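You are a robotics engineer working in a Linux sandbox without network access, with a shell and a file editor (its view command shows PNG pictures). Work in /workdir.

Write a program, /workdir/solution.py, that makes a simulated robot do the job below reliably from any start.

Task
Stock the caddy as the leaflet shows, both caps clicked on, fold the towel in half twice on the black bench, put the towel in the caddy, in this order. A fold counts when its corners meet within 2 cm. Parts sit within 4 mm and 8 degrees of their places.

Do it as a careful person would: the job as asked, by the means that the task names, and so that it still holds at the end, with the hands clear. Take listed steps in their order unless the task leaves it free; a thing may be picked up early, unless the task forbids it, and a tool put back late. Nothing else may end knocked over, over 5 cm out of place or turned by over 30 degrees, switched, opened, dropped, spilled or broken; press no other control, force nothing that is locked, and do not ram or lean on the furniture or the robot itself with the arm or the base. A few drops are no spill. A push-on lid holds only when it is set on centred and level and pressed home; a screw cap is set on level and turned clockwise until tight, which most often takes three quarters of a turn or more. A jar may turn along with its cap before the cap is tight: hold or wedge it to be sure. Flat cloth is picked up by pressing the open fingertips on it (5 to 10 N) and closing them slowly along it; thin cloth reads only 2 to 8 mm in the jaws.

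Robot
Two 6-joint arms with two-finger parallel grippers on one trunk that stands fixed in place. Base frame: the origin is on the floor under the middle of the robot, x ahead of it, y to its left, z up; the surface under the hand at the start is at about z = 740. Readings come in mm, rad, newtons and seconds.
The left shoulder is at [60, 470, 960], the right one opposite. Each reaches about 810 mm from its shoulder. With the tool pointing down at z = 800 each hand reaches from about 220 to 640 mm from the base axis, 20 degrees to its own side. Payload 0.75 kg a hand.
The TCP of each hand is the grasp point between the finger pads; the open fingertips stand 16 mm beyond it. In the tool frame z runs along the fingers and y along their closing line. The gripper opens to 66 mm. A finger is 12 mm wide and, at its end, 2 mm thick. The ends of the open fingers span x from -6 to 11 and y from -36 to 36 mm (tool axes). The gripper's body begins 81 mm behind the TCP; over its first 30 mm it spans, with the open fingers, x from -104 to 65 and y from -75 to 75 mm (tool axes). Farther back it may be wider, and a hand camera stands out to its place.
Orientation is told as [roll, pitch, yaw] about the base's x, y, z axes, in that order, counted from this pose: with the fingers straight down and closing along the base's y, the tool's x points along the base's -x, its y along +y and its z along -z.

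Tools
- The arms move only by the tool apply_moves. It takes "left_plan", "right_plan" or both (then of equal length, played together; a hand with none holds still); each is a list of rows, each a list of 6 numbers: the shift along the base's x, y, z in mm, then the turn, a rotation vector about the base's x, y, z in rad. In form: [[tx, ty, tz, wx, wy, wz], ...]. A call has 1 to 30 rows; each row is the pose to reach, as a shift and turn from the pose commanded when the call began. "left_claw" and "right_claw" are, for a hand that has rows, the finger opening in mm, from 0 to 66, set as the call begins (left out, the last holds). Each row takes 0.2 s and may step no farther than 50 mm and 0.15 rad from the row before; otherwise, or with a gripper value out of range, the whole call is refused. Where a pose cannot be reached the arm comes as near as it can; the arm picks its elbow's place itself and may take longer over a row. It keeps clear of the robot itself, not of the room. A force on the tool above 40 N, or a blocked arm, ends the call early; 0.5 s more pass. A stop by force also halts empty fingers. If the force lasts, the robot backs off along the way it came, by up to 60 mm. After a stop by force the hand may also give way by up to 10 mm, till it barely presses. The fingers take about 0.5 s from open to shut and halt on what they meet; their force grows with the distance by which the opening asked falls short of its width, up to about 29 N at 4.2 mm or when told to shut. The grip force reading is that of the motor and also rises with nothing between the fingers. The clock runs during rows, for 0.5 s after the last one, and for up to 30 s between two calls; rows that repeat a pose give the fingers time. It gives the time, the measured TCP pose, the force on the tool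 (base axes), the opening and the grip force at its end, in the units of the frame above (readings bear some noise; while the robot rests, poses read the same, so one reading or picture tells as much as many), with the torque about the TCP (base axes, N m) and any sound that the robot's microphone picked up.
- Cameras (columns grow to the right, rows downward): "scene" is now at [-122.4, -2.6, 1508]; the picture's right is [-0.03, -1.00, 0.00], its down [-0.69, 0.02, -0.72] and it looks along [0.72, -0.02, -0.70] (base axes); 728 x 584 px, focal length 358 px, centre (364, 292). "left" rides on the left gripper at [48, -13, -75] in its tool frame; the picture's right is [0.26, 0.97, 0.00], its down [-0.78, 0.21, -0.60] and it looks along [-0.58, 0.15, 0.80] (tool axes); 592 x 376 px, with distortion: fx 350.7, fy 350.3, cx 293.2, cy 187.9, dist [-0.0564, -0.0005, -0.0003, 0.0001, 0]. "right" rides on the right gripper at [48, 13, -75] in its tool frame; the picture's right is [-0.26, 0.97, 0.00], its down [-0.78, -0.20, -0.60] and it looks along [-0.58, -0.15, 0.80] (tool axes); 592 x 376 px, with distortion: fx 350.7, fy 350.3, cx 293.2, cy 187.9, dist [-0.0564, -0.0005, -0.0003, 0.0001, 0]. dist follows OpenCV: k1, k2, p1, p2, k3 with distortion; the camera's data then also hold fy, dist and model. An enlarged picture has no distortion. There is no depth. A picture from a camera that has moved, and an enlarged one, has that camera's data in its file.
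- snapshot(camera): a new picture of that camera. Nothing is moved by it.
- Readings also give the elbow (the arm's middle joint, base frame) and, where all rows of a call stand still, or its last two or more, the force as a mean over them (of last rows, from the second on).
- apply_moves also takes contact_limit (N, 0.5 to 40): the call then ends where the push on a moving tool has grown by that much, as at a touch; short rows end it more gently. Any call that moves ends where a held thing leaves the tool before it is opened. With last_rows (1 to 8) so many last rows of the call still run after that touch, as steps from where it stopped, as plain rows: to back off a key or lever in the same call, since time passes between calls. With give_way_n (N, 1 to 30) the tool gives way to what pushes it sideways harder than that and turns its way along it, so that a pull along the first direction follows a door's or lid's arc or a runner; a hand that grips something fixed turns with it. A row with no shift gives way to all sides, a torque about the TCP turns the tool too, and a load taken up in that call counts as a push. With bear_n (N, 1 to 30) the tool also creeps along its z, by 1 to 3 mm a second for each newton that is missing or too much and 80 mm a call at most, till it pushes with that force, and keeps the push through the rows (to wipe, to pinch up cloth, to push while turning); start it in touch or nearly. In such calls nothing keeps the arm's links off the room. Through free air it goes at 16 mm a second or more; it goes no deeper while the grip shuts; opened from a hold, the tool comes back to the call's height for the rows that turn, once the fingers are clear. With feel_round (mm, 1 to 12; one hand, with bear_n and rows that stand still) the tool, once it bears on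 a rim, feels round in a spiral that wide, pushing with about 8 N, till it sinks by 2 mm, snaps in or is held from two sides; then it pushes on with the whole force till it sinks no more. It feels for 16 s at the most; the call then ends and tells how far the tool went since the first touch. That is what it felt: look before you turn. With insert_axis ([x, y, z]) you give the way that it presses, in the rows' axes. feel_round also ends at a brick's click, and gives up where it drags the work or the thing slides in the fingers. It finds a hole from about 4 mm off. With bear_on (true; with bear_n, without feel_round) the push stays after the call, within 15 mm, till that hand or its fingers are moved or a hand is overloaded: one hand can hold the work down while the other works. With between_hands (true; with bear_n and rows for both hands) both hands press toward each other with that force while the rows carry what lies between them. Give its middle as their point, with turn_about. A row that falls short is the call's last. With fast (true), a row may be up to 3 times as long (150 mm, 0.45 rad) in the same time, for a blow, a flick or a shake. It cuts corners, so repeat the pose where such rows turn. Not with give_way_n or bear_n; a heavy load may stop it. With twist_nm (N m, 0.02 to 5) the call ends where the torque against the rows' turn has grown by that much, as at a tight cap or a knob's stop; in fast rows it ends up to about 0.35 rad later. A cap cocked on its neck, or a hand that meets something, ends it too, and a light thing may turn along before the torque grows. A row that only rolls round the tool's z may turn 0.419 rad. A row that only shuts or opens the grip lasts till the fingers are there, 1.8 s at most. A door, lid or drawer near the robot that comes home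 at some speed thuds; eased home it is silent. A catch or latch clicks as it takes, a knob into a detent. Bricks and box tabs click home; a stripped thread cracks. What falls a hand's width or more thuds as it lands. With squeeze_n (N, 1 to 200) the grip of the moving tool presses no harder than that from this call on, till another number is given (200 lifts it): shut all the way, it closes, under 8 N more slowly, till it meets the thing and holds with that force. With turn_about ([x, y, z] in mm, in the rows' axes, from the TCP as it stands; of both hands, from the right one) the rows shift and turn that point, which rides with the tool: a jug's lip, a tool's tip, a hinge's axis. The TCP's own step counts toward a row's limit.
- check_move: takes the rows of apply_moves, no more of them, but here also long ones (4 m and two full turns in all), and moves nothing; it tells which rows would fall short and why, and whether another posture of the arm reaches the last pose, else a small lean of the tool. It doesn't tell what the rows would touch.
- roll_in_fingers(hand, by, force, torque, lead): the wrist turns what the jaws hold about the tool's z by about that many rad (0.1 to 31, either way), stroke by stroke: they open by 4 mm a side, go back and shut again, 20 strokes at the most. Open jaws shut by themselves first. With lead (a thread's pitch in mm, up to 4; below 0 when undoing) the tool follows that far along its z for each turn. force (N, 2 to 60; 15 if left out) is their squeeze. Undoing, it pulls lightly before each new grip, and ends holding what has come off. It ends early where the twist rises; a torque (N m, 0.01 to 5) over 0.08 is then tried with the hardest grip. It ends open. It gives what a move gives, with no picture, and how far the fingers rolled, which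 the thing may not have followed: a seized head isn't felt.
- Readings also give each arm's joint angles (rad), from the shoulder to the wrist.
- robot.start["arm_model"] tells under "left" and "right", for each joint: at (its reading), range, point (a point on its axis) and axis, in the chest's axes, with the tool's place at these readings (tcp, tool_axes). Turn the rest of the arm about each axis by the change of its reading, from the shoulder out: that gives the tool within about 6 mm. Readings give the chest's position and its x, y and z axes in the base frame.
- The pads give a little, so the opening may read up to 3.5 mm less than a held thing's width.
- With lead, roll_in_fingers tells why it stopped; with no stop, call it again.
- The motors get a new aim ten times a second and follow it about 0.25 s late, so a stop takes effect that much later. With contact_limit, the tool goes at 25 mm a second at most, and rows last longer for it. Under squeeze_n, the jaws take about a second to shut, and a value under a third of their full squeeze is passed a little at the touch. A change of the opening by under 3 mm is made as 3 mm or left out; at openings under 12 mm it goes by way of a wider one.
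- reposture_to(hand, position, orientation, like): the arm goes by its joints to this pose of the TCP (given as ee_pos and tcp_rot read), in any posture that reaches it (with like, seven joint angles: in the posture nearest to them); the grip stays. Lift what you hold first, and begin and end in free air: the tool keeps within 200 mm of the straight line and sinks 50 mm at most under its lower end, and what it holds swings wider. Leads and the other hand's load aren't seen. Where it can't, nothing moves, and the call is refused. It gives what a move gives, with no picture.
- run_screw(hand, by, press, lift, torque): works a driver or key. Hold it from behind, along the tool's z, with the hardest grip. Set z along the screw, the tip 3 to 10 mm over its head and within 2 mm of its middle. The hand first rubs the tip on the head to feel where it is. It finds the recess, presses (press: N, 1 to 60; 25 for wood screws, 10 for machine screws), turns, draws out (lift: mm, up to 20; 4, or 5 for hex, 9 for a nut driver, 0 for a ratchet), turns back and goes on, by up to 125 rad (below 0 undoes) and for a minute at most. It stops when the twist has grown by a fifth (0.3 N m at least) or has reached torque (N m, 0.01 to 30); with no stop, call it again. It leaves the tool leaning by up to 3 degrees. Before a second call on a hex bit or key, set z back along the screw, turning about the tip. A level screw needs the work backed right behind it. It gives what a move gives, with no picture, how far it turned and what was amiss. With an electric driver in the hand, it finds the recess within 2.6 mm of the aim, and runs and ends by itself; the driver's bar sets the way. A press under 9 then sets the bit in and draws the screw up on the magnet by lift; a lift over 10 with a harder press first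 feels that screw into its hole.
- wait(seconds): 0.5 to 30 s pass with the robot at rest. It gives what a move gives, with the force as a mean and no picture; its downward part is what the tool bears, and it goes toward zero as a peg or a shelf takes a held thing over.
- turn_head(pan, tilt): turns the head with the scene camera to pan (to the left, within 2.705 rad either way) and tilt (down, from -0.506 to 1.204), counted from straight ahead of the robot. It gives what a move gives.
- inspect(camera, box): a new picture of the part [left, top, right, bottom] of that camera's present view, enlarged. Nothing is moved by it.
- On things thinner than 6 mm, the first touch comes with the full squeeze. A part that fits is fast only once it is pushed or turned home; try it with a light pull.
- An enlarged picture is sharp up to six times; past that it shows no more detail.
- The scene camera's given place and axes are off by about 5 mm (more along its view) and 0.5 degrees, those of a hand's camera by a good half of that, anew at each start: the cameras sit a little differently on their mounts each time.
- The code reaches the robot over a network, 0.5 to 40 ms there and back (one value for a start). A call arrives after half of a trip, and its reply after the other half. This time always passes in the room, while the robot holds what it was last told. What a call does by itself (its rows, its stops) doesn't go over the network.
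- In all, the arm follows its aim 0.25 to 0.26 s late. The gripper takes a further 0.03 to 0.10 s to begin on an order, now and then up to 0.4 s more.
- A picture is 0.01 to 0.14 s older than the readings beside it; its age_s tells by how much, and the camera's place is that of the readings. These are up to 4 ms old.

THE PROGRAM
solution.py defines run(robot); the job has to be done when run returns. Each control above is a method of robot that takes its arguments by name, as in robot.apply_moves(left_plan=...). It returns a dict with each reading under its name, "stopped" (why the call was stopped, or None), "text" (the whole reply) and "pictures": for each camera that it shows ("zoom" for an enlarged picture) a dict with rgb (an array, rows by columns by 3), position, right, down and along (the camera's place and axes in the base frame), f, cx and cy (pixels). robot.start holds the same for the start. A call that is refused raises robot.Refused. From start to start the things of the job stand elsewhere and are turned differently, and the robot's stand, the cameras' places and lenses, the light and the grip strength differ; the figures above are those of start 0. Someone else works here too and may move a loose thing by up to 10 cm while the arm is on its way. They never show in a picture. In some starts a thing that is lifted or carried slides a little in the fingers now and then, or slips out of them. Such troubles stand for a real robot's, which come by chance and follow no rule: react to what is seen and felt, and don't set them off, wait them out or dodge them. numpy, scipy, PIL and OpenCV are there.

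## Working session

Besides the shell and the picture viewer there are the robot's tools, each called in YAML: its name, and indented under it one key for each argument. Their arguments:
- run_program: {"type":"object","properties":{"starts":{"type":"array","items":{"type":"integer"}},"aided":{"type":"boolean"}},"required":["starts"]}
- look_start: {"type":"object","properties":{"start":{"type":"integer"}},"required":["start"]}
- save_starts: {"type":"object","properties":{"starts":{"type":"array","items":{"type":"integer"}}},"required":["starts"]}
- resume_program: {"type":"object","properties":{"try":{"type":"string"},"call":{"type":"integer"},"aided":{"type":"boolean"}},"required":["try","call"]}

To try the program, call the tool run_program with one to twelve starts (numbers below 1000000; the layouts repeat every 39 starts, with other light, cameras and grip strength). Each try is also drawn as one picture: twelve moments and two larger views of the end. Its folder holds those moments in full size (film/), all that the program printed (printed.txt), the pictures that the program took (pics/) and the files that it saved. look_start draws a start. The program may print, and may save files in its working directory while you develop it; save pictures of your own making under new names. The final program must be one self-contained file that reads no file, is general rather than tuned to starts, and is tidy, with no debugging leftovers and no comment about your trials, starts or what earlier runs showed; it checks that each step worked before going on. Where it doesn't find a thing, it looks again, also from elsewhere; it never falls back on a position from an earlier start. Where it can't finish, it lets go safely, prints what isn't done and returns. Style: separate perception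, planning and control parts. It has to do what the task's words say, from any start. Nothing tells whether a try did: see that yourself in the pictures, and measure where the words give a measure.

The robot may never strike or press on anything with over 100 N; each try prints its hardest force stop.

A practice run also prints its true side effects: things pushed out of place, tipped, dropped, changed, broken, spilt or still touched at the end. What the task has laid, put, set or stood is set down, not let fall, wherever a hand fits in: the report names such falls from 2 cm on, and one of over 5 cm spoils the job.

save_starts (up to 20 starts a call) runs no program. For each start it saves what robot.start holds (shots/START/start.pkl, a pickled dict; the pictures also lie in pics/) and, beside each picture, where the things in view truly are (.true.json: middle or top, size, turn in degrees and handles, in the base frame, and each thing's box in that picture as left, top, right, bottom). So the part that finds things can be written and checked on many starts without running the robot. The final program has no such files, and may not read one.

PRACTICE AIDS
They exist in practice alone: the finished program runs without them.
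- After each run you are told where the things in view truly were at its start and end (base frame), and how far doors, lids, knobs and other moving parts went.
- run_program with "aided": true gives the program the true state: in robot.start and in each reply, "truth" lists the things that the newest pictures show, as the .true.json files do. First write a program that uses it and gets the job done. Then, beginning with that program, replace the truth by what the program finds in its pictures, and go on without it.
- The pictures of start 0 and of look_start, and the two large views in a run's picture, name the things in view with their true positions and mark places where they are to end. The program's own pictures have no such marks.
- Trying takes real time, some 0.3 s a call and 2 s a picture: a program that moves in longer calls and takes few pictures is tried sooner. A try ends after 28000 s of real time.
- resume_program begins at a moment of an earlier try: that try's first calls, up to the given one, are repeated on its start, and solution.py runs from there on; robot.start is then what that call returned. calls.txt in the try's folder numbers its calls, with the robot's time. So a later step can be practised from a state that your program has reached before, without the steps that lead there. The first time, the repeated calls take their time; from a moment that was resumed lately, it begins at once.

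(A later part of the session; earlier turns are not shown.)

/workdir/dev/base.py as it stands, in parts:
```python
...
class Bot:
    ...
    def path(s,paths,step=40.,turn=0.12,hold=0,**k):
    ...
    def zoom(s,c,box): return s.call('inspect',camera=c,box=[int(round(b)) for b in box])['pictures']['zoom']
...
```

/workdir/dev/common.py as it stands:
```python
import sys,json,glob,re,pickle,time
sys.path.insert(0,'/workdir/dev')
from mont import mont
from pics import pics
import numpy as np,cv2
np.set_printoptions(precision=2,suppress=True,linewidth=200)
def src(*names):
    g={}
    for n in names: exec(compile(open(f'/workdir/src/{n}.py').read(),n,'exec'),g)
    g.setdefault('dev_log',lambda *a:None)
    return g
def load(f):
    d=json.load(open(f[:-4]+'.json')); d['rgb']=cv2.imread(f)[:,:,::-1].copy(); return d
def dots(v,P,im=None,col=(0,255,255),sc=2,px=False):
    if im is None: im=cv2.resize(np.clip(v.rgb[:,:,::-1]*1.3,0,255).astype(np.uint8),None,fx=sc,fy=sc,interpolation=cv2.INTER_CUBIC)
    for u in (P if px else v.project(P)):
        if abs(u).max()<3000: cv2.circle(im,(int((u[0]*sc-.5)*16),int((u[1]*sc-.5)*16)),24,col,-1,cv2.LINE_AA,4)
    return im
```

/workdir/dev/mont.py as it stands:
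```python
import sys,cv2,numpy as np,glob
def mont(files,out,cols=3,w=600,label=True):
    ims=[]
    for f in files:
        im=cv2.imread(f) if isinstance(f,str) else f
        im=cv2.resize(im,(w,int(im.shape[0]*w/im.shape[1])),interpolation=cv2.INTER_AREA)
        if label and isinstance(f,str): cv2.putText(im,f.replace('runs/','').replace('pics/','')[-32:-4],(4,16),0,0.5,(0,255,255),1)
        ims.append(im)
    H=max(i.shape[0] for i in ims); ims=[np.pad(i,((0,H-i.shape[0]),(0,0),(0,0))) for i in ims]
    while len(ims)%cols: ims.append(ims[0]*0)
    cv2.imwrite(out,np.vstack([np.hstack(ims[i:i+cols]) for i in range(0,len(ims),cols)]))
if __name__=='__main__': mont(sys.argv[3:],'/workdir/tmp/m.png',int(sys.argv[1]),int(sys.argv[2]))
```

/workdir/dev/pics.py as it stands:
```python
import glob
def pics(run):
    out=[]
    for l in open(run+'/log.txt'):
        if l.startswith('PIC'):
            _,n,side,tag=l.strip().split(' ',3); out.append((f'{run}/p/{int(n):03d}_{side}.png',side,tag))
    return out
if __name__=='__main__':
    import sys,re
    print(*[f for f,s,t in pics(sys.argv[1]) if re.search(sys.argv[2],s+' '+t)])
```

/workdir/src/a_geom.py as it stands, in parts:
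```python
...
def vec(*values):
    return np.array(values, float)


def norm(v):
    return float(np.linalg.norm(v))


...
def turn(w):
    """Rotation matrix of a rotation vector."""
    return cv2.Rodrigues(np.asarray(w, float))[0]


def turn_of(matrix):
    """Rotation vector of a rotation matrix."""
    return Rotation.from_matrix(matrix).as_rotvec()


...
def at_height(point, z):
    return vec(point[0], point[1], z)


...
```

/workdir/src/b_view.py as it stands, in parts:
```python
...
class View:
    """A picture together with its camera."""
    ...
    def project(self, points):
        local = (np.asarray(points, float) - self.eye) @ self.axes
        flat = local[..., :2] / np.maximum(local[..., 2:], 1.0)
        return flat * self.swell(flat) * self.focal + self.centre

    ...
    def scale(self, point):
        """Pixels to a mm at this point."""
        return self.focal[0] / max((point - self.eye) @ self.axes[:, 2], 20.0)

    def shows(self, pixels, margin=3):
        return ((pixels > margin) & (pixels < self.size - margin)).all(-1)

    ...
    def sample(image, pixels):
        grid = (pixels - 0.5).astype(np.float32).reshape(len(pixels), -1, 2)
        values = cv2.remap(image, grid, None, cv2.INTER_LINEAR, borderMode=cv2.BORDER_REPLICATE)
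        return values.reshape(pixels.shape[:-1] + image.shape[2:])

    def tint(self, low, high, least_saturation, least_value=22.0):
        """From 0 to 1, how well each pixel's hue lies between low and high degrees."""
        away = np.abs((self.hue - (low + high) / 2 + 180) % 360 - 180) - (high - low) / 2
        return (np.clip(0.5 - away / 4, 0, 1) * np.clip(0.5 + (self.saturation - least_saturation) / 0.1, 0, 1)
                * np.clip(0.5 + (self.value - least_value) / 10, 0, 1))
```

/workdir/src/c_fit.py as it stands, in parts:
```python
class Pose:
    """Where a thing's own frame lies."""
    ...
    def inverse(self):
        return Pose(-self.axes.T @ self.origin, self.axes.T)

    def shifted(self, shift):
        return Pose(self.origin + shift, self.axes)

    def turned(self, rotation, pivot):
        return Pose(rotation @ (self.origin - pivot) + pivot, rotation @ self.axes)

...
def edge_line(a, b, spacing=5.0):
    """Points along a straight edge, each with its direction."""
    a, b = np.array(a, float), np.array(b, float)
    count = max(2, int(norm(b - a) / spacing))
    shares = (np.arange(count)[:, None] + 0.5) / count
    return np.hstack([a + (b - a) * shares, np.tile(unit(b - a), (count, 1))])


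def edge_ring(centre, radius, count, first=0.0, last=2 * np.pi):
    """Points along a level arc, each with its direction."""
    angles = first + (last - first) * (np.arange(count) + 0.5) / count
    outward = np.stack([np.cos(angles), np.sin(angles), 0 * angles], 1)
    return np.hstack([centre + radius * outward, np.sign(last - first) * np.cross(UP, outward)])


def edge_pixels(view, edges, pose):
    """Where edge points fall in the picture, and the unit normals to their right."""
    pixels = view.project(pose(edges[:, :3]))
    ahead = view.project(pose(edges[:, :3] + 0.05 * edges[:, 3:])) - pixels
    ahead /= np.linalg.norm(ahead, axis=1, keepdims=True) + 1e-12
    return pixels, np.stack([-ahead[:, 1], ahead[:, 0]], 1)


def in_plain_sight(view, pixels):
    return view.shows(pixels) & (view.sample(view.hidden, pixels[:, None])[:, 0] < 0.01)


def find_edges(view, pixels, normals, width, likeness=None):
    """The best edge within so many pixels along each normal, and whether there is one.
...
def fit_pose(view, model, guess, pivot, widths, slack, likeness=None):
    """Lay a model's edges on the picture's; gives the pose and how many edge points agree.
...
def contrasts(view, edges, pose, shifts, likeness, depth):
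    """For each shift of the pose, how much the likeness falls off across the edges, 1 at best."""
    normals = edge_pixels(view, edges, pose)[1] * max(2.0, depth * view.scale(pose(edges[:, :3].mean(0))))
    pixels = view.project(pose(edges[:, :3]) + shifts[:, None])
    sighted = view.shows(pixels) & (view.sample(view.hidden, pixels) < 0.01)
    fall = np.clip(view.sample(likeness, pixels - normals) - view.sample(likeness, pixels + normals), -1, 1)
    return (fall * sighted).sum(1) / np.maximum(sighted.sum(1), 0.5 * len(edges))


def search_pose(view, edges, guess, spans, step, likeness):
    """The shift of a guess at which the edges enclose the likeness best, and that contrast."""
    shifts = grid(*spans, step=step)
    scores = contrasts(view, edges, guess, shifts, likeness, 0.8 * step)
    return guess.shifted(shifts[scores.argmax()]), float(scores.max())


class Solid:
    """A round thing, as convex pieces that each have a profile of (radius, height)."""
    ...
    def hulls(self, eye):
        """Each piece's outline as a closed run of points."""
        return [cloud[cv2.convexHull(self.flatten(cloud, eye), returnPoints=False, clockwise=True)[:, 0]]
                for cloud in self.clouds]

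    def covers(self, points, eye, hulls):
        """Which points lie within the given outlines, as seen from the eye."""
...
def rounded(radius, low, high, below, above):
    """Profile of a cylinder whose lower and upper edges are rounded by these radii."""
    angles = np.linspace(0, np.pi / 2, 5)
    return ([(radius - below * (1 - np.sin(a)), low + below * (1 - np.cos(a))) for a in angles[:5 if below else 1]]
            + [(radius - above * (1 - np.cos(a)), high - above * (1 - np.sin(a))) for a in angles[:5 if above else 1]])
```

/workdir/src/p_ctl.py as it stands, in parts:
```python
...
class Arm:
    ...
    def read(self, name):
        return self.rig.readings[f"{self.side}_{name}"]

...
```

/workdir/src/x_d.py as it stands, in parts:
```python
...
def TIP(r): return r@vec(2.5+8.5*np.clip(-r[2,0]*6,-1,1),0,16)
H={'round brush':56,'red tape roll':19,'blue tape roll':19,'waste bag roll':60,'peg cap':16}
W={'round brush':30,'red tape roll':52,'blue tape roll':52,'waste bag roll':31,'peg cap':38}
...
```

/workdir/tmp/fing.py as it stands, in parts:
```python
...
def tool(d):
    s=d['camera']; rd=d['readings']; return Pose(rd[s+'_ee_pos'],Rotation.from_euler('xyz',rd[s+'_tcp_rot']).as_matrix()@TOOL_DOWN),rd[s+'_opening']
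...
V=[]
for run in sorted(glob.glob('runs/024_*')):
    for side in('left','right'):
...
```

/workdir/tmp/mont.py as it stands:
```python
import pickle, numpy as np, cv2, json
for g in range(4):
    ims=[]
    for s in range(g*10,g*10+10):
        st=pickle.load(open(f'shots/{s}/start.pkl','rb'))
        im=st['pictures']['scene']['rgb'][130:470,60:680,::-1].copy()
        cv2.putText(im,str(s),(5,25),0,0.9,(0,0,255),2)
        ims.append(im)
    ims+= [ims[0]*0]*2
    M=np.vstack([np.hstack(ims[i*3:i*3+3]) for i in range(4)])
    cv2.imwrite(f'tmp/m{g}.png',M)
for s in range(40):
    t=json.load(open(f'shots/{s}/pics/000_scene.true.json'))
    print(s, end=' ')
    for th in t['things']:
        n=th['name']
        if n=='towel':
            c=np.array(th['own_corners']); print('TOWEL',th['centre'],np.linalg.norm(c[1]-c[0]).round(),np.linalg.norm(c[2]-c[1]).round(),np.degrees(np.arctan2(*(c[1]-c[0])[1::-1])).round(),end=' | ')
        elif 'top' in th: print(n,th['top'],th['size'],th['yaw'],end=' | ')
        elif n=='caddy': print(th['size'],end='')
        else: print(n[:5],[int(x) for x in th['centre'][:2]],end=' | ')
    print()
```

```bash
cd /workdir; cat > src/d_hand.py <<'EOF'
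def finger_corners(opening, side):
    """A finger's outline in the tool frame, as the hand camera sees it: outer edge, tip, inner edge."""
    corners = np.array([[15.4, 17.8, -20.0], [8.5, 0.5, 16.3], [-1.5, 0.15, 15.3], [-20.8, 5.7, -35.0]])
    return (corners + [0, opening / 2, 0]) * [1, side, 1]


def finger_edges(opening):
    runs = []
    for side in (-1, 1):
        corners = finger_corners(opening, side)[::side]
        runs += [edge_line(a, b, min(2.6, norm(b - a) / 7))[1:-1] for a, b in zip(corners, corners[1:])]
    return np.vstack(runs)


def find_mount(view, tool, opening):
    """Where the fingers appear in the tool frame: the error of the hand camera's given place."""
    edges, darkness = finger_edges(opening), -2 * np.log(view.value + 10)
    rough, contrast = search_pose(view, edges, tool, (8, 8, 10), 1.3, darkness)
    pose, agreeing, seen = fit_pose(view, lambda eye: edges, rough, vec(48, 0, -75), (5, 4, 3, 3),
                                    [0.005] * 3 + [3.0] * 3, darkness)
    return tool.inverse() @ pose if contrast > 0.6 and agreeing > 0.6 * seen else None


def hide_fingers(view, tool, opening):
    for side in (-1, 1):
        outer, near, far, inner = finger_corners(opening, side)
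        wedge = [outer, near, far, inner, inner + [0, 0, -12], inner + [5, 60 * side, -12], outer + [6, 45 * side, 0]]
        pixels = np.int32(view.project(tool(wedge)))
        cv2.fillPoly(view.hidden, [pixels], 1.0)
        cv2.polylines(view.hidden, [pixels], True, 1.0, 9)


def grey_balance(picture):
    """Gains that take out a camera's colour cast."""
    view = View(picture)
    greys = view.rgb[(view.saturation < 0.22) & (view.value > 35) & (view.value < 160)]
    if len(greys) < 500:
        return np.ones(3)
    grey = np.median(greys, 0)
    return np.clip(grey.mean() / grey, 0.88, 1.12)


EOF
cat >> dev/common.py <<'EOF'
def toolpose(g,d,s=None):
    s=s or d['camera']; rd=d['readings']; return g['Pose'](rd[s+'_ee_pos'],g['Rotation'].from_euler('xyz',rd[s+'_tcp_rot']).as_matrix()@g['TOOL_DOWN']),rd[s+'_opening']
_cal={}
def hview(g,f):
    run=f.split('/p/')[0]; d=load(f); s=d['camera']; st=int(run.split('start')[1].split('_')[0])
    if (run,s) not in _cal:
        try: S=pickle.load(open(f'/workdir/shots/{st}/start.pkl','rb')); bal=g['grey_balance'](S['pictures'][s])
        except Exception: bal=g['grey_balance'](d)
        m=None
        if s!='scene':
            for f2,side,tag in pics(run):
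                if side==s and m is None: d2=load(f2); m=g['find_mount'](g['View'](d2),*toolpose(g,d2))
        _cal[run,s]=bal,m
    bal,m=_cal[run,s]; v=g['View'](d,bal)
    if s!='scene':
        T,op=toolpose(g,d); fix=T@m.inverse()@T.inverse(); v.eye,v.axes=fix(v.eye),fix.axes@v.axes; g['hide_fingers'](v,T,op); v.tool=T
    v.d=d; v.file=f
    return v
EOF
cat > tmp/prt.py <<'EOF'
import sys; sys.path.insert(0,'dev')
from common import *
G=src('a_geom','b_view','c_fit','d_hand'); globals().update(G)
from scipy.optimize import least_squares
mk={'round brush':(lambda x:Solid([rounded(x[0],x[1],56,x[2],x[3]),rounded(22,x[4],x[5],x[6],x[7])]),[15.3,38,5,5,16,30,2,5]),
 'red tape roll':(lambda x:Solid([rounded(26,0,x[0],0,0)],x[1]),[19,17.3]),
 'waste bag roll':(lambda x:Solid([rounded(15.5,0,x[0],0,0)],x[1]),[60,7.7]),
 'peg cap':(lambda x:Solid([rounded(19,0,x[0],0,x[1])]),[16,3])}
like={'round brush':lambda v:v.tint(20,40,.3),'red tape roll':lambda v:v.tint(-20,22,.4),'waste bag roll':lambda v:v.tint(75,155,.35),'peg cap':lambda v:2.2*np.log(v.rgb.min(2)+5)}
name=list(mk)[int(sys.argv[1])]; make,x=mk[name]; x=np.array(x,float); V=[]
for run in sorted(glob.glob('runs/024_*')):
    for f,side,tag in pics(run):
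        if tag.startswith(name) and tag.endswith(('near','open')):
            v=hview(G,f); T=[t for t in v.d['truth'] if t['name']==name and t['tilt']<3]
            if not T: continue
            t=min(T,key=lambda t:norm(np.array(t['centre'])-v.tool.origin)); v.true=at_height(t['centre'],t['centre'][2]-t['size'][2]/2); v.tag=tag
            if norm((v.true-v.tool.origin)[:2])<25: V.append(v)
    for f in sorted(glob.glob(run+'/p/*zoom.png'))[2:-1]:
        v=hview(G,f); T=[t for t in v.d['truth'] if t['name']==name and t['tilt']<3 and abs(t['centre'][1])<100]
        if T and v.shows(v.project(np.array(T[0]['centre'])),100): t=T[0]; v.true=at_height(t['centre'],t['centre'][2]-t['size'][2]/2); v.tag='zoom'; V.append(v)
def fit(v,S,p,W): 
    sl=[.03,.03,1e-3,8,8,8] if v.tag!='zoom' else [.01,.01,1e-3,8,8,1]
    return fit_pose(v,S.edges,p,S.middle,W,sl,v.like)
S=make(x)
for v in V:
    v.like=like[name](v); p=Pose(v.true); t0=time.time(); p,v.sc=search_pose(v,S.edges(v.eye-p.origin),p,(18,18,0),2,v.like); v.g=p; v.p,v.a,v.n=fit(v,S,p,(12,8,5,3,3)); dt=time.time()-t0
for it,W in enumerate((5,4,3,3,3)):
    n=len(x); Hs=np.zeros((n,n)); gs=np.zeros(n); allr=[]
    for v in V:
        eye=v.p.inverse()(v.eye); E=S.edges(eye); u,N=edge_pixels(v,E,v.p); f,ok=find_edges(v,u,N,W,v.like); ok&=in_plain_sight(v,u); f,N=f[ok],N[ok]
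        if ok.sum()<25: continue
        def res(S2,y):
            p=v.p.turned(turn(y[:3]),v.p(S.middle)).shifted(y[3:]); E2=S2.edges(eye) if S2 is not S else E; u2,N2=edge_pixels(v,E2,p)
            j=np.linalg.norm(u2[None]-u[ok][:,None],axis=2).argmin(1); return ((u2[j]-f)*(N2[j]+N)/2).sum(1)
        r0=res(S,np.zeros(6)); J=[(res(make(x+.3*e),np.zeros(6))-r0)/.3 for e in np.eye(n)]+[(res(S,e*1e-4)-r0)/1e-4 for e in np.eye(6)]
        J=np.clip(np.array(J).T,-1e3,1e3); J[:,:n]=np.clip(J[:,:n],-6,6); w=1/(.8**2+r0**2); Hh=J.T@(J*w[:,None]); gg=J.T@(w*r0); Hh[n:,n:]+=np.diag(1/np.square([.03,.03,1e-3,8,8,8] if v.tag!='zoom' else [.01,.01,1e-3,8,8,1]))
        K=Hh[:n,n:]@np.linalg.inv(Hh[n:,n:]); Hs+=Hh[:n,:n]-K@Hh[n:,:n]; gs+=gg[:n]-K@gg[n:]; allr.append(r0)
    x=x-np.clip(np.linalg.solve(Hs+3*np.eye(n),gs),-1.5,1.5); S=make(x); print(x,np.median(abs(np.concatenate(allr))))
    for v in V: v.p,v.a,v.n=fit(v,S,Pose(v.p.origin),(6,4,3,3))
for k in ('left','right','scene'):
    A=np.array([np.r_[v.p.origin-v.true,np.degrees(v.p.tilt),v.sc,v.a/max(v.n,1),v.n] for v in V if v.d['camera']==k]); print(k,len(A),'mean',A.mean(0),'sd',A.std(0),'min',A.min(0))
print('time',dt)
V.sort(key=lambda v:v.a/max(v.n,1)); mont([dots(v,v.p(S.edges(v.p.inverse()(v.eye))[:,:3]),sc=1) for v in V[:4]+V[-2:]],f'tmp/m{sys.argv[1]}.png',6,330)
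EOF
for i in 0 1; do python3 tmp/prt.py $i > tmp/o$i.txt 2>&1 & done; wait; for i in 2 3; do python3 tmp/prt.py $i > tmp/o$i.txt 2>&1 & done; wait; cat tmp/o[0-3].txt; python3 dev/mont.py 1 1980 tmp/m0.png tmp/m1.png tmp/m2.png tmp/m3.png
```

```text
[15.7  38.12  5.1   4.78 15.63 30.26  1.68  5.  ] 0.43520476668533964
[15.85 38.14  5.09  4.81 15.95 30.31  1.06  4.83] 0.2379934638706164
[15.9  38.16  5.1   4.9  16.18 30.31  0.63  4.73] 0.20384972542266194
[15.91 38.17  5.11  4.91 16.33 30.36  0.4   4.76] 0.19441753625597913
[15.92 38.19  5.13  4.96 16.43 30.4   0.2   4.81] 0.1983670294256265
left 14 mean [ 0.32 -0.09  1.56  1.94  0.84  0.98 74.57] sd [1.85 4.28 0.99 0.7  0.11 0.02 2.95] min [-2.05 -5.32 -0.31  0.28  0.67  0.93 65.  ]
right 14 mean [-0.32 -1.42  1.58  1.78  0.82  0.97 73.29] sd [2.06 5.5  0.94 0.44 0.08 0.02 5.09] min [-3.71 -7.76 -0.09  1.21  0.69  0.94 60.  ]
scene 7 mean [ 1.89 -1.78 -0.56  0.26  0.84  0.97 79.43] sd [3.44 5.81 1.74 0.12 0.02 0.03 0.73] min [-3.25 -7.68 -3.1   0.09  0.8   0.91 79.  ]
time 0.018048763275146484
[19.22 17.43] 0.37149518727842235
[19.31 17.46] 0.3279527500232519
[19.32 17.47] 0.3116207569802283
[19.31 17.48] 0.30759704112667074
[19.28 17.48] 0.29461693018315893
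left 14 mean [-2.35  1.74  3.61  1.53  0.66  0.93 89.43] sd [ 4.16  5.51  2.14  0.86  0.17  0.17 11.13] min [-13.15  -3.41  -1.59   0.05   0.22   0.4   59.  ]
right 14 mean [-1.3  -2.7   3.44  2.06  0.77  0.97 91.79] sd [1.99 4.98 0.86 0.66 0.06 0.01 3.71] min [-4.63 -8.42  1.81  0.88  0.67  0.94 86.  ]
scene 7 mean [-2.21 -1.96  4.99  0.44  0.89  0.79 96.  ] sd [3.56 5.82 0.91 0.13 0.04 0.15 0.  ] min [-7.96 -8.23  3.23  0.26  0.8   0.53 96.  ]
time 0.017566680908203125
[59.48  7.82] 0.3246131911837721
[59.41  7.85] 0.33567453175416306
[59.34  7.85] 0.3175691813189893
[59.25  7.85] 0.30674283206064423
[59.23  7.85] 0.3100809678391485
left 14 mean [-1.36 -0.46  4.05  1.29  0.68  0.8  93.71] sd [2.2  2.14 3.7  0.78 0.15 0.22 4.93] min [-4.94 -3.37 -2.98  0.08  0.49  0.48 79.  ]
right 14 mean [-1.33 -2.28  3.93  1.81  0.58  0.86 92.79] sd [2.17 5.6  1.78 0.54 0.08 0.17 4.49] min [-4.16 -8.19  2.01  0.7   0.42  0.46 83.  ]
scene 7 mean [-0.49 -1.98  2.59  0.55  0.77  0.99 96.  ] sd [3.38 5.72 1.29 0.13 0.05 0.02 0.  ] min [-6.45 -7.62  0.57  0.4   0.67  0.95 96.  ]
time 0.016175270080566406
[16.13  3.47] 0.1620928794123047
[16.19  3.6 ] 0.16091576963449808
[16.2   3.63] 0.15787118673142042
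[16.21  3.63] 0.15629468858034057
[16.21  3.63] 0.15363286435428494
left 28 mean [-0.22 -0.74  1.96  0.95  1.    0.99 63.89] sd [1.13 3.46 1.1  0.45 0.01 0.01 0.56] min [-2.28 -8.37 -0.54  0.12  0.96  0.95 61.  ]
right 26 mean [-0.32 -1.6   2.31  0.93  1.    1.   63.35] sd [2.11 5.38 0.99 0.42 0.01 0.   1.52] min [-3.84 -8.73  0.51  0.14  0.95  1.   59.  ]
scene 13 mean [ 2.46 -2.03 -0.59  0.08  0.99  0.98 64.  ] sd [3.07 6.09 1.7  0.04 0.01 0.01 0.  ] min [-3.01 -7.85 -2.91  0.02  0.96  0.97 64.  ]
time 0.013712882995605469
```

View /workdir/tmp/m.png

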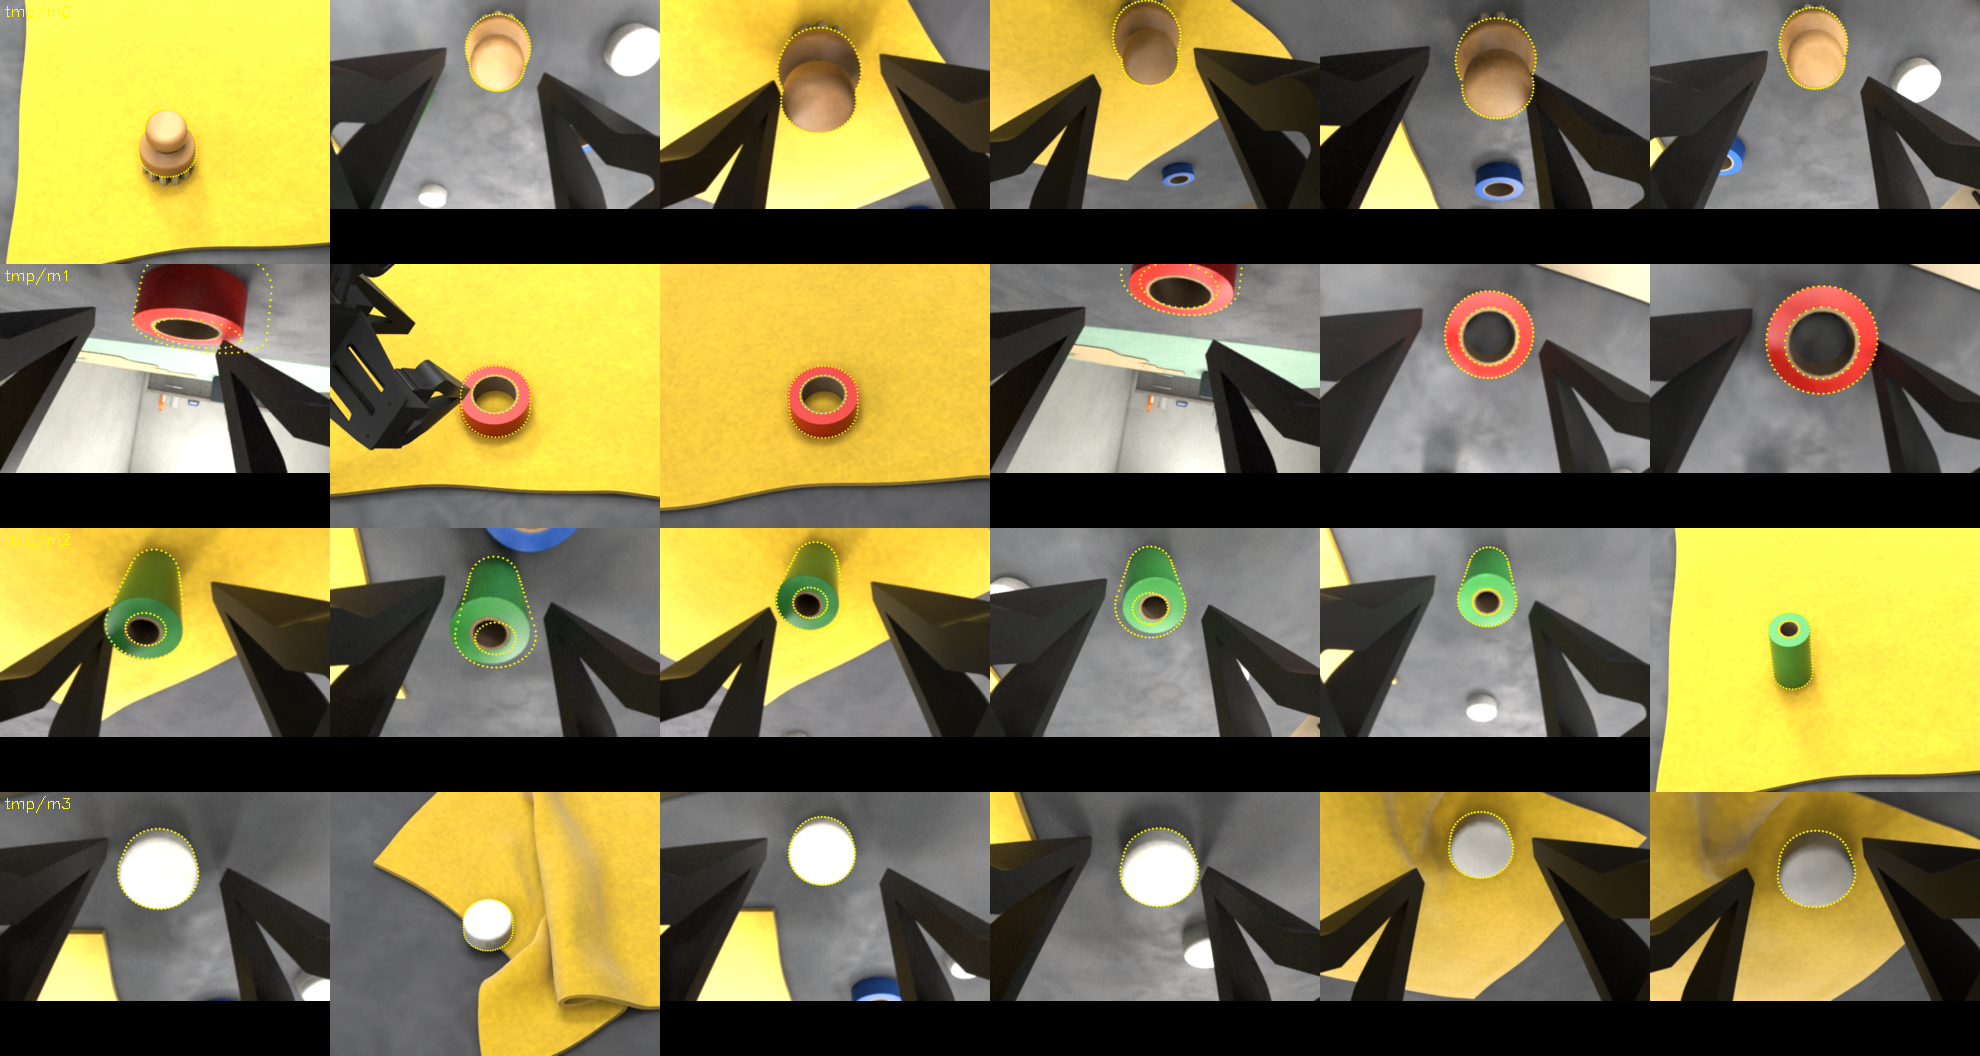

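```bash
cd /workdir; sed -i "s/Solid(\[rounded(26,0,x\[0\],0,0)\],x\[1\]),\[19,17.3\]/Solid([rounded(26.5,0,x[0],0,0)],x[1]),[19.4,17.8]/; s/Solid(\[rounded(15.5,0,x\[0\],0,0)\],x\[1\]),\[60,7.7\]/Solid([rounded(x[0],0,60,0,0)],x[1]),[15.75,8]/; s/(18,18,0),2,v.like/(16,16,6*(v.tag!='zoom')),2,v.like/" tmp/prt.py; for i in 1 2; do python3 tmp/prt.py $i > tmp/o$i.txt 2>&1 & done; wait; cat tmp/o[12].txt; python3 dev/mont.py 1 1980 tmp/m1.png tmp/m2.png
```

```text
[19.17 17.79] 0.23922309279121481
[19.09 17.79] 0.22124235331728698
[19.05 17.79] 0.21670696139068735
[19.03 17.79] 0.21420319378138838
[19.01 17.79] 0.21065644919656193
left 14 mean [-0.35  1.29  1.76  1.74  0.93  0.97 90.5 ] sd [1.74 4.07 3.39 0.87 0.11 0.09 8.45] min [-5.8  -3.35 -6.14  0.17  0.57  0.64 67.  ]
right 14 mean [-0.65 -2.17  2.3   2.12  0.83  0.97 91.86] sd [2.   5.05 0.78 0.73 0.04 0.02 3.64] min [-4.06 -8.    0.85  0.74  0.73  0.92 86.  ]
scene 7 mean [ 0.14 -1.84  1.64  0.2   0.88  0.99 96.  ] sd [3.12 5.72 2.25 0.05 0.03 0.01 0.  ] min [-4.93 -8.11 -1.39  0.13  0.82  0.96 96.  ]
time 0.015494823455810547
[15.71  7.96] 0.26523298024815434
[15.69  7.94] 0.3157983124207108
[15.69  7.93] 0.3027083277664453
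[15.7   7.93] 0.29394312202524586
[15.7   7.92] 0.29620943963144747
left 14 mean [-0.7  -0.43  2.31  1.46  0.74  0.81 93.86] sd [2.19 2.18 3.67 0.85 0.18 0.21 4.88] min [-4.36 -3.56 -4.49  0.07  0.48  0.47 79.  ]
right 14 mean [-0.16 -1.64  1.86  1.7   0.61  0.85 92.79] sd [3.24 5.59 2.31 0.65 0.08 0.18 4.49] min [-3.77 -7.88 -3.65  0.33  0.43  0.48 83.  ]
scene 7 mean [ 1.9  -1.95 -0.84  0.34  0.76  1.   96.  ] sd [3.41 5.75 1.61 0.17 0.05 0.   0.  ] min [-3.71 -7.57 -3.31  0.02  0.66  0.99 96.  ]
time 0.016594648361206055
```

View /workdir/tmp/m.png

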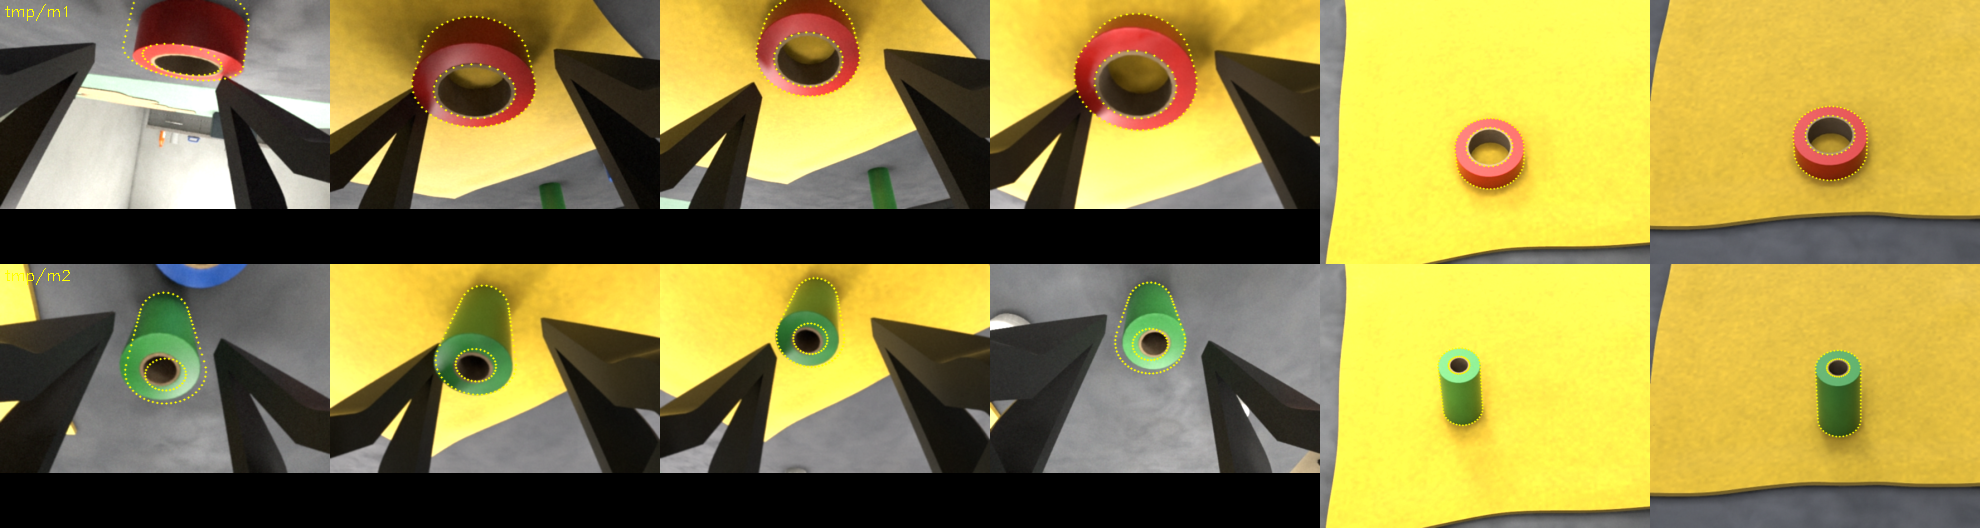

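```bash
cd /workdir; cat >> tmp/prt.py <<'EOF'
ims=[]
for v in V[:4]:
    ims.append(cv2.cvtColor((np.clip(v.like,0,1)*255).astype(np.uint8),cv2.COLOR_GRAY2BGR)); ims[-1]=dots(v,v.g(S.edges(v.g.inverse()(v.eye))[:,:3]),ims[-1],(0,0,255),1); print(v.file,v.g.origin-v.true,v.sc,v.p.origin-v.true)
mont(ims,'tmp/m.png',4,490)
EOF
python3 tmp/prt.py 2 | tail -4
```

```text
runs/024_start13/p/123_left.png [ 2. -2. -2.] 0.5896680355072021 [ 1.64 -0.7   1.3 ]
runs/024_start32/p/140_right.png [ 4. -6.  0.] 0.6318851384249601 [-1.04 -7.88  2.55]
runs/024_start32/p/136_right.png [ 2. -6. -2.] 0.5758330027262369 [-3.14 -7.58  7.72]
runs/024_start4/p/155_left.png [-2.  0.  0.] 0.7484660148620605 [-4.36 -2.59 11.11]
```

View /workdir/tmp/m.png

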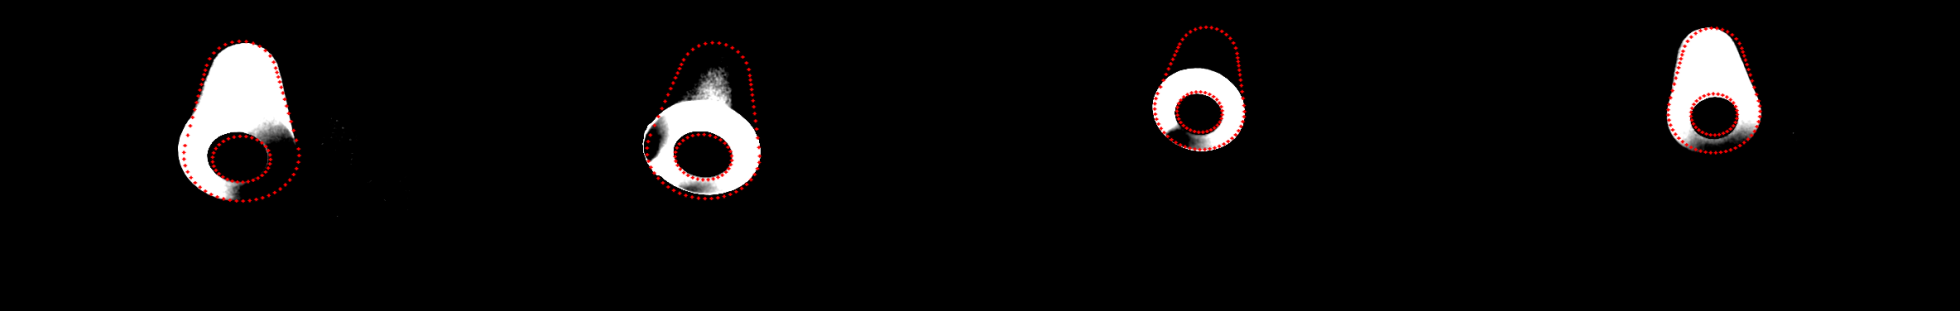

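```bash
cd /workdir; python3 - <<'EOF'
s=open('src/c_fit.py').read()
s=s.replace('''    fall = np.clip(view.sample(likeness, pixels - normals) - view.sample(likeness, pixels + normals), -1, 1)
    return (fall * sighted).sum(1)''','''    fall = view.sample(likeness, pixels - normals) - view.sample(likeness, pixels + normals)
    if fall.ndim == 3:
        fall = np.linalg.norm(fall, axis=2)
    return (np.clip(fall, -1, 1) * sighted).sum(1)''')
open('src/c_fit.py','w').write(s)
EOF
cat > src/e_things.py <<'EOF'
BENCH = 740.0
TOWEL_THICKNESS = 6.0


class Kind:
    """A kind of part: its shape, its colour and how it is held."""

    def __init__(self, name, solid, tint, width, tips):
        self.name, self.solid, self.tint = name, solid, tint
        self.width = width
        self.tips = tips

    def likeness(self, view):
        if self.tint:
            return view.tint(*self.tint)
        return 2.2 * np.log(view.rgb.min(2) + 5)


TAPE = Solid([rounded(26.5, 0, 19, 0, 0)], core=17.8)
BRUSH = Kind("brush", Solid([rounded(15.9, 38.2, 56, 5, 5), rounded(22, 16.4, 30.4, 0.3, 4.8)]), (20, 40, 0.28), 31, 36)
RED_TAPE = Kind("red tape", TAPE, (-20, 22, 0.3), 53, 5)
BLUE_TAPE = Kind("blue tape", TAPE, (205, 250, 0.3), 53, 5)
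BAG_ROLL = Kind("bag roll", Solid([rounded(15.7, 0, 60, 0, 0)], core=7.9), (64, 152, 0.22), 31, 32)
CAP = Kind("cap", Solid([rounded(19, 0, 16.2, 0, 3.6)]), None, 37, 4.5)


class Sighting:
    """A fitted pose, with how well the picture bears it out."""

    def __init__(self, pose, contrast, agreeing, seen):
        self.pose, self.contrast, self.seen = pose, contrast, seen
        self.share = agreeing / max(seen, 1)


def fit_part(view, kind, guess, spans, slack):
    """Look for a part around a guess; slack is for its tilt, its place and its height."""
    solid, likeness = kind.solid, kind.likeness(view)
    step = 2.0 if max(spans) < 25 else 3.0
    rough = search_pose(view, solid.edges(guess.inverse()(view.eye)), guess, spans, step, likeness)[0]
    width = max(5.0, 1.6 * step * view.scale(rough(solid.middle)))
    tilt, aside, height = slack
    pose, agreeing, seen = fit_pose(view, solid.edges, rough, solid.middle, np.geomspace(width, 3, 5).tolist() + [3],
                                    [tilt] * 3 + [aside, aside, height], likeness)
    contrast = contrasts(view, solid.edges(pose.inverse()(view.eye)), pose, np.zeros((1, 3)), likeness, 1.5)[0]
    return Sighting(pose, float(contrast), agreeing, seen)


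def hide_part(view, kind, pose):
    for hull in kind.solid.hulls(pose.inverse()(view.eye)):
        pixels = np.int32(view.project(pose(hull)))
        cv2.fillPoly(view.hidden, [pixels], 1.0)
        cv2.polylines(view.hidden, [pixels], True, 1.0, 11)


class Caddy:
    """The caddy's shape. Its origin is on the bench under the middle of the tray, x toward the pegs."""

    def __init__(self, d={}):
        D = dict(x0=122.1, x1=200.5, w=108, tw=105.9, ti=102.5, xn=-125, px=162.4, wy=72, wr=23.5, ty=-4, tr=15, th=70, tc=1.5, ny=-74.6, nr=5.7, nh=91.5, nc=1, sr=3.6, sh=8, sc=1); D.update(d); self.D = D; d = type('D', (), D)
        self.well, self.thick, self.thin = vec(d.px, d.wy, 30), vec(d.px, d.ty, 30), vec(d.px, d.ny, 30)
        stud = Solid([[(d.sr, 0), (d.sr, d.sh - d.sc), (d.sr - d.sc, d.sh)]])
        self.pegs = [(Solid([[(d.tr, 0), (d.tr, d.th - 30 - d.tc), (d.tr - d.tc, d.th - 30)]]), self.thick), (stud, at_height(self.thick, d.th)),
                     (Solid([[(d.nr, 0), (d.nr, d.nh - 30 - d.nc), (d.nr - d.nc, d.nh - 30)]]), self.thin), (stud, at_height(self.thin, d.nh))]
        rim = [(d.xn, -d.tw), (d.x0 - 6, -d.tw), (d.x0 + 3, -d.w), (d.x1, -d.w), (d.x1, d.w), (d.x0 + 3, d.w), (d.x0 - 6, d.tw), (d.xn, d.tw)]
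        lines = [(rim[i], rim[(i + 1) % 8]) for i in (0, 2, 3, 4, 6, 7)] + [((d.x0, -100), (d.x0, 100))]
        self.fixed = np.vstack([edge_line((*a, 30), (*b, 30), 3.5)[1:-1] for a, b in lines] + [edge_ring(self.well, d.wr, 40)])
        self.rim_of_peg = edge_ring(at_height(self.thick, d.th), d.tr - d.tc, 24)

    def edges(self, eye, stocked=()):
        """The edges seen from the eye; stocked lists (solid, foot) of the parts that hide some."""
        runs = [self.fixed] + [solid.edges(eye - foot)[::1 if solid.height > 20 else 3] + np.r_[foot, 0, 0, 0] for solid, foot in self.pegs]
        owners = np.repeat(np.arange(-1, len(self.pegs)), [len(run) for run in runs])
        edges = np.vstack(runs)
        hidden = np.zeros(len(edges), bool)
        for i, (solid, foot) in enumerate(self.pegs + list(stocked)):
            under = (edges[:, 2] < foot[2] + solid.height - 0.5) & (owners != i)
            hidden[under] |= solid.covers(edges[under, :3] - foot, eye - foot, solid.hulls(eye - foot))
        return edges[~hidden]


def fit_caddy(view, caddy, stocked, guess, pivot, span, slack):
    teal = view.tint(165, 203, 0.25)
    edges = caddy.edges(guess.inverse()(view.eye), stocked)
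    edges = edges[view.shows(view.project(guess(edges[:, :3])), -60)]
    if len(edges) < 20:
        return Sighting(guess, 0.0, 0, 0)
    rough, contrast = search_pose(view, edges[::2], guess, (span, span, 0), 2.0, view.tones / 0.7)
    width = max(6.0, 4 * view.scale(guess(pivot)))
    pose, agreeing, seen = fit_pose(view, lambda eye: caddy.edges(eye, stocked), rough, pivot,
                                    np.geomspace(width, 3, 6).tolist() + [2.5], slack, teal)
    return Sighting(pose, contrast, agreeing, seen)


EOF
cat > tmp/ins.py <<'EOF'
import sys; sys.path.insert(0,'dev')
from common import *
G=src('a_geom','b_view','c_fit','d_hand','e_things'); globals().update(G)
K={'round brush':BRUSH,'red tape roll':RED_TAPE,'blue tape roll':BLUE_TAPE,'waste bag roll':BAG_ROLL,'peg cap':CAP}
cad=Caddy(); ims=[]; ALL=[]
def tr(v):
    c=[t for t in v.d['truth'] if t['name']=='caddy' and 'centre' in t][0]; r=turn([0,0,np.radians(c['yaw']+90)]); return Pose(at_height(c['centre'],740)-r@vec(38,0,0),r)
for s in map(int,sys.argv[1].split(',')):
    run=f'runs/024_start{s}'; S=np.eye(3); C=None; off=np.zeros(3)
    for f,side,tag in pics(run):
        if side!='right': continue
        n=[k for k in K if tag.startswith(k)][0]; step=tag[len(n)+1:]; k=K[n]
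        if step in('hover','near','open'): continue
        v=hview(G,f); T=v.tool
        if step=='shut':
            t=min([t for t in v.d['truth'] if t['name']==n],key=lambda t:norm(np.array(t['centre'])-T.origin)); p=fit_part(v,k,Pose(np.array(t['centre'])-k.solid.middle),(14,14,4),(.04,6,6)); H=T.inverse()@p.pose; print(n,'H',H.origin,p.share); continue
        fix=Pose([0,0,0]).turned(S,T.origin); v.eye,v.axes=fix(v.eye),S@v.axes; T=fix@T
        try: C=tr(v)
        except Exception: continue
        st=[(K[t['name']].solid,C.inverse()(np.array(t['centre'])-K[t['name']].solid.middle)) for t in v.d['truth'] if t['name'] in K and norm(np.array(t['centre'])-C([162,0,60]))<100]
        o=''
        if step!='after':
            p=fit_part(v,k,T@H,(4,4,4),(.03,3,3)); H=T.inverse()@p.pose; hide_part(v,k,p.pose); o=f'H {H.origin} {p.share:.2f} {p.contrast:.2f}'
        t0=time.time(); pv=vec(150,C.inverse()(T.origin)[1],40); c=fit_caddy(v,cad,st,C.shifted(off),pv,14,[.03]*3+[5,5,4]); dt=time.time()-t0
        tgt=min((cad.well,cad.thick,cad.thin),key=lambda a:norm((C(a)-T.origin)[:2]))
        d=turn(turn_of(C.axes@c.pose.axes.T)); fx=Pose([0,0,0]).turned(d,T.origin); 
        if c.share>.5: S=d@S; off=(fx@c.pose)(pv)-C(pv)
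        if step in('felt','above'): q=c.pose.inverse()@p.pose; o+=f' REL {q.origin-tgt} tilt {np.degrees(q.axes[:2,2])}'
        print(f'  {step:7}',f[-13:-10],'S',np.degrees(turn_of(S)),'off',(fx@c.pose)(pv)-C(pv),f'{c.share:.2f} {c.seen} {c.contrast:.2f} {dt:.2f}',o)
        if c.share>.6: ALL.append((v,c.pose,st,pv))
        if step in sys.argv[2].split(','): ims.append(dots(v,c.pose(cad.edges(c.pose.inverse()(v.eye),st)[:,:3]),sc=1))
if ims: mont(ims[:18],'tmp/m.png',4,490)
EOF
python3 tmp/ins.py 10 view,above
```

```text
round brush H [-2.08  3.2  48.35] 1.0
  view    035 S [0. 0. 0.] off [-16.71   7.93   0.75] 0.46 76 0.41 0.07 H [-0.9   3.71 48.31] 0.96 1.00
  view2   037 S [-0.25 -0.13 -0.04] off [-9.21  2.82 -0.09] 0.60 92 0.67 0.07 H [-0.88  3.65 47.88] 0.96 0.99
  above   039 S [-1.59  0.4   2.29] off [-1.85  1.12  1.1 ] 0.79 128 0.87 0.07 H [-1.17  3.45 48.06] 0.90 1.00 REL [ 4.3  -0.37  6.37] tilt [ 0.92 -2.36]
  felt    042 S [-1.85  1.02  2.34] off [-1.9   0.28  1.25] 0.83 58 0.67 0.06 H [-0.68  3.57 46.97] 1.00 0.99 REL [  0.37  -0.91 -17.21] tilt [-1.01 -1.75]
  let go  045 S [-2.76 -0.15  3.42] off [ 0.5  -0.83  1.38] 0.96 70 0.81 0.07 H [-4.65 -1.2  42.4 ] 1.00 1.00
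  after   049 S [-2.43 -0.49  3.23] off [ 1.5  -0.04  5.18] 0.93 191 1.00 0.08 
red tape roll H [ 3.3   0.58 18.28] 0.9875
  view    081 S [-2.22  0.78  2.8 ] off [-1.28 -1.68  2.97] 0.91 113 0.68 0.06 H [ 3.88  0.5  18.35] 0.97 1.00
  view2   083 S [-1.08 -0.31  3.38] off [-4.71  0.92  1.3 ] 0.76 88 0.81 0.07 H [ 4.11  0.66 18.07] 0.95 1.00
  above   085 S [-2.19  0.96  3.83] off [ 0.83 -1.59  0.92] 0.79 114 1.00 0.08 H [ 4.07  0.68 18.68] 0.99 1.00 REL [-0.04  1.04 45.88] tilt [-0.22  0.54]
  felt    088 S [-2.19  0.96  3.83] off [15.01  0.55  0.33] 0.33 110 0.70 0.08 H [ 4.77  0.96 17.42] 0.72 0.66 REL [-16.13   0.65   1.77] tilt [0.08 0.17]
  let go  091 S [-1.58  0.26  3.59] off [ 0.64 -0.18  0.37] 0.90 84 0.74 0.07 H [ 4.87 -1.6  15.09] 0.72 0.69
  after   095 S [-2.1  -0.03  2.58] off [1.85 0.42 3.38] 0.88 187 1.00 0.08 
blue tape roll H [ 0.64  0.54 15.92] 0.9875
  view    121 S [-2.1  -0.03  2.58] off [11.76 14.86  1.44] 0.45 110 0.55 0.07 H [ 1.08  0.78 15.61] 1.00 1.00
  view2   123 S [-3.07  0.08  2.34] off [-5.78 -2.69  1.39] 0.85 80 0.71 0.08 H [ 1.1   0.59 15.4 ] 0.99 1.00
  above   126 S [-1.83  1.19  3.26] off [0.48 1.11 0.71] 0.86 111 0.99 0.08 H [ 1.29  1.25 15.51] 1.00 1.00 REL [-0.8   1.35 45.29] tilt [-0.18  0.07]
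  felt    129 S [-2.06  1.25  3.18] off [0.06 1.07 1.59] 0.97 71 0.58 0.08 H [ 1.28  0.73 15.42] 0.99 1.00 REL [-0.58  0.51 19.81] tilt [-0.08  1.01]
  let go  132 S [-2.03  1.36  2.75] off [-0.52  1.63  1.61] 0.89 66 0.57 0.08 H [ 4.09  1.19 13.15] 0.96 1.00
  after   136 S [-2.42  0.14  2.29] off [ 1.49 -0.57  3.32] 0.86 230 0.98 0.09 
waste bag roll H [ 0.03  2.22 46.88] 0.9315068493150684
  view    168 S [-1.7   0.43  2.58] off [ 2.91 -0.87  2.04] 1.00 60 0.42 0.07 H [ 1.18  2.34 46.34] 0.99 1.00
  view2   170 S [-3.03 -0.64  2.48] off [-1.48 -4.12  0.07] 0.56 93 0.62 0.08 H [ 0.79  2.83 46.22] 1.00 1.00
  above   176 S [-3.67  0.74  1.46] off [ 1.87 -3.32  1.22] 0.96 114 0.99 0.08 H [ 1.22  2.24 46.46] 1.00 1.00 REL [ 1.15  4.3  75.28] tilt [-1.3   0.85]
  felt    179 S [-3.67  0.74  1.46] off [-11.49 -18.02   1.  ] 0.34 53 0.57 0.07 H [ 1.17  1.3  45.38] 0.90 0.91 REL [11.81 17.06  0.51] tilt [-0.48  3.34]
  let go  182 S [-3.67  0.74  1.46] off [ -8.85 -15.2    0.98] 0.35 48 0.57 0.07 H [ 4.95 -5.58 41.9 ] 0.92 0.88
  after   186 S [-1.72  0.05  3.33] off [ 1.87 -1.16  2.77] 0.84 120 0.97 0.08 
peg cap H [-0.61  0.23 15.94] 1.0
  view    218 S [-0.78  1.32  3.94] off [-13.6    2.05   3.48] 0.65 113 0.87 0.09 H [-0.21  0.59 16.33] 1.00 1.00
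  view2   220 S [-0.81 -1.03  3.98] off [2.34 1.71 1.6 ] 0.91 93 0.98 0.09 H [-0.02  0.37 16.24] 1.00 0.97
  above   223 S [-2.13  0.47  4.09] off [ 0.86 -1.61  0.72] 0.65 71 0.74 0.08 H [ 0.03  0.87 15.93] 0.93 0.73 REL [-1.48 -2.05 53.73] tilt [0.12 0.64]
  felt    226 S [-1.53  1.31  3.94] off [ 0.11 -0.7  -0.42] 0.79 56 0.63 0.08 H [ 0.23  0.62 15.52] 1.00 1.00 REL [-1.08  0.57 42.4 ] tilt [0.61 0.44]
  let go  228 S [-0.29  2.22  4.6 ] off [-0.15  1.17 -1.53] 0.72 57 0.70 0.08 H [ 0.26  0.85 15.52] 0.98 1.00
  after   232 S [-1.51  0.09  3.69] off [1.02 1.46 3.96] 0.95 95 0.98 0.08 
peg cap H [ 0.79  0.5  16.13] 1.0
  view    266 S [-1.6  -0.68  3.6 ] off [-8.78 -0.4   5.25] 0.74 84 0.73 0.08 H [ 1.7   0.45 15.84] 1.00 1.00
  view2   268 S [-1.73 -0.67  3.43] off [4.96 7.37 3.31] 0.91 53 0.73 0.08 H [ 1.53  0.57 15.86] 1.00 0.95
  above   270 S [-1.36 -0.67  3.63] off [ 2.51 -3.74  1.36] 0.64 25 0.73 0.08 H [ 1.44  0.73 15.75] 0.98 0.77 REL [-2.46  0.66 74.87] tilt [-1.05 -0.17]
  felt    273 S [-0.95 -0.75  4.01] off [ 1.56 -0.13 -1.83] 0.82 17 0.49 0.09 H [ 1.87  0.51 16.14] 0.88 0.76 REL [-1.81  0.38 65.06] tilt [-1.45 -0.05]
  let go  275 S [-0.78 -0.48  3.89] off [ 3.61  0.06 -1.97] 0.76 17 0.52 0.08 H [ 1.9   0.36 16.1 ] 0.92 0.89
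  after   279 S [-2.67  0.9   2.75] off [ 2.02 -3.87 -0.57] 0.95 101 0.89 0.08 
```

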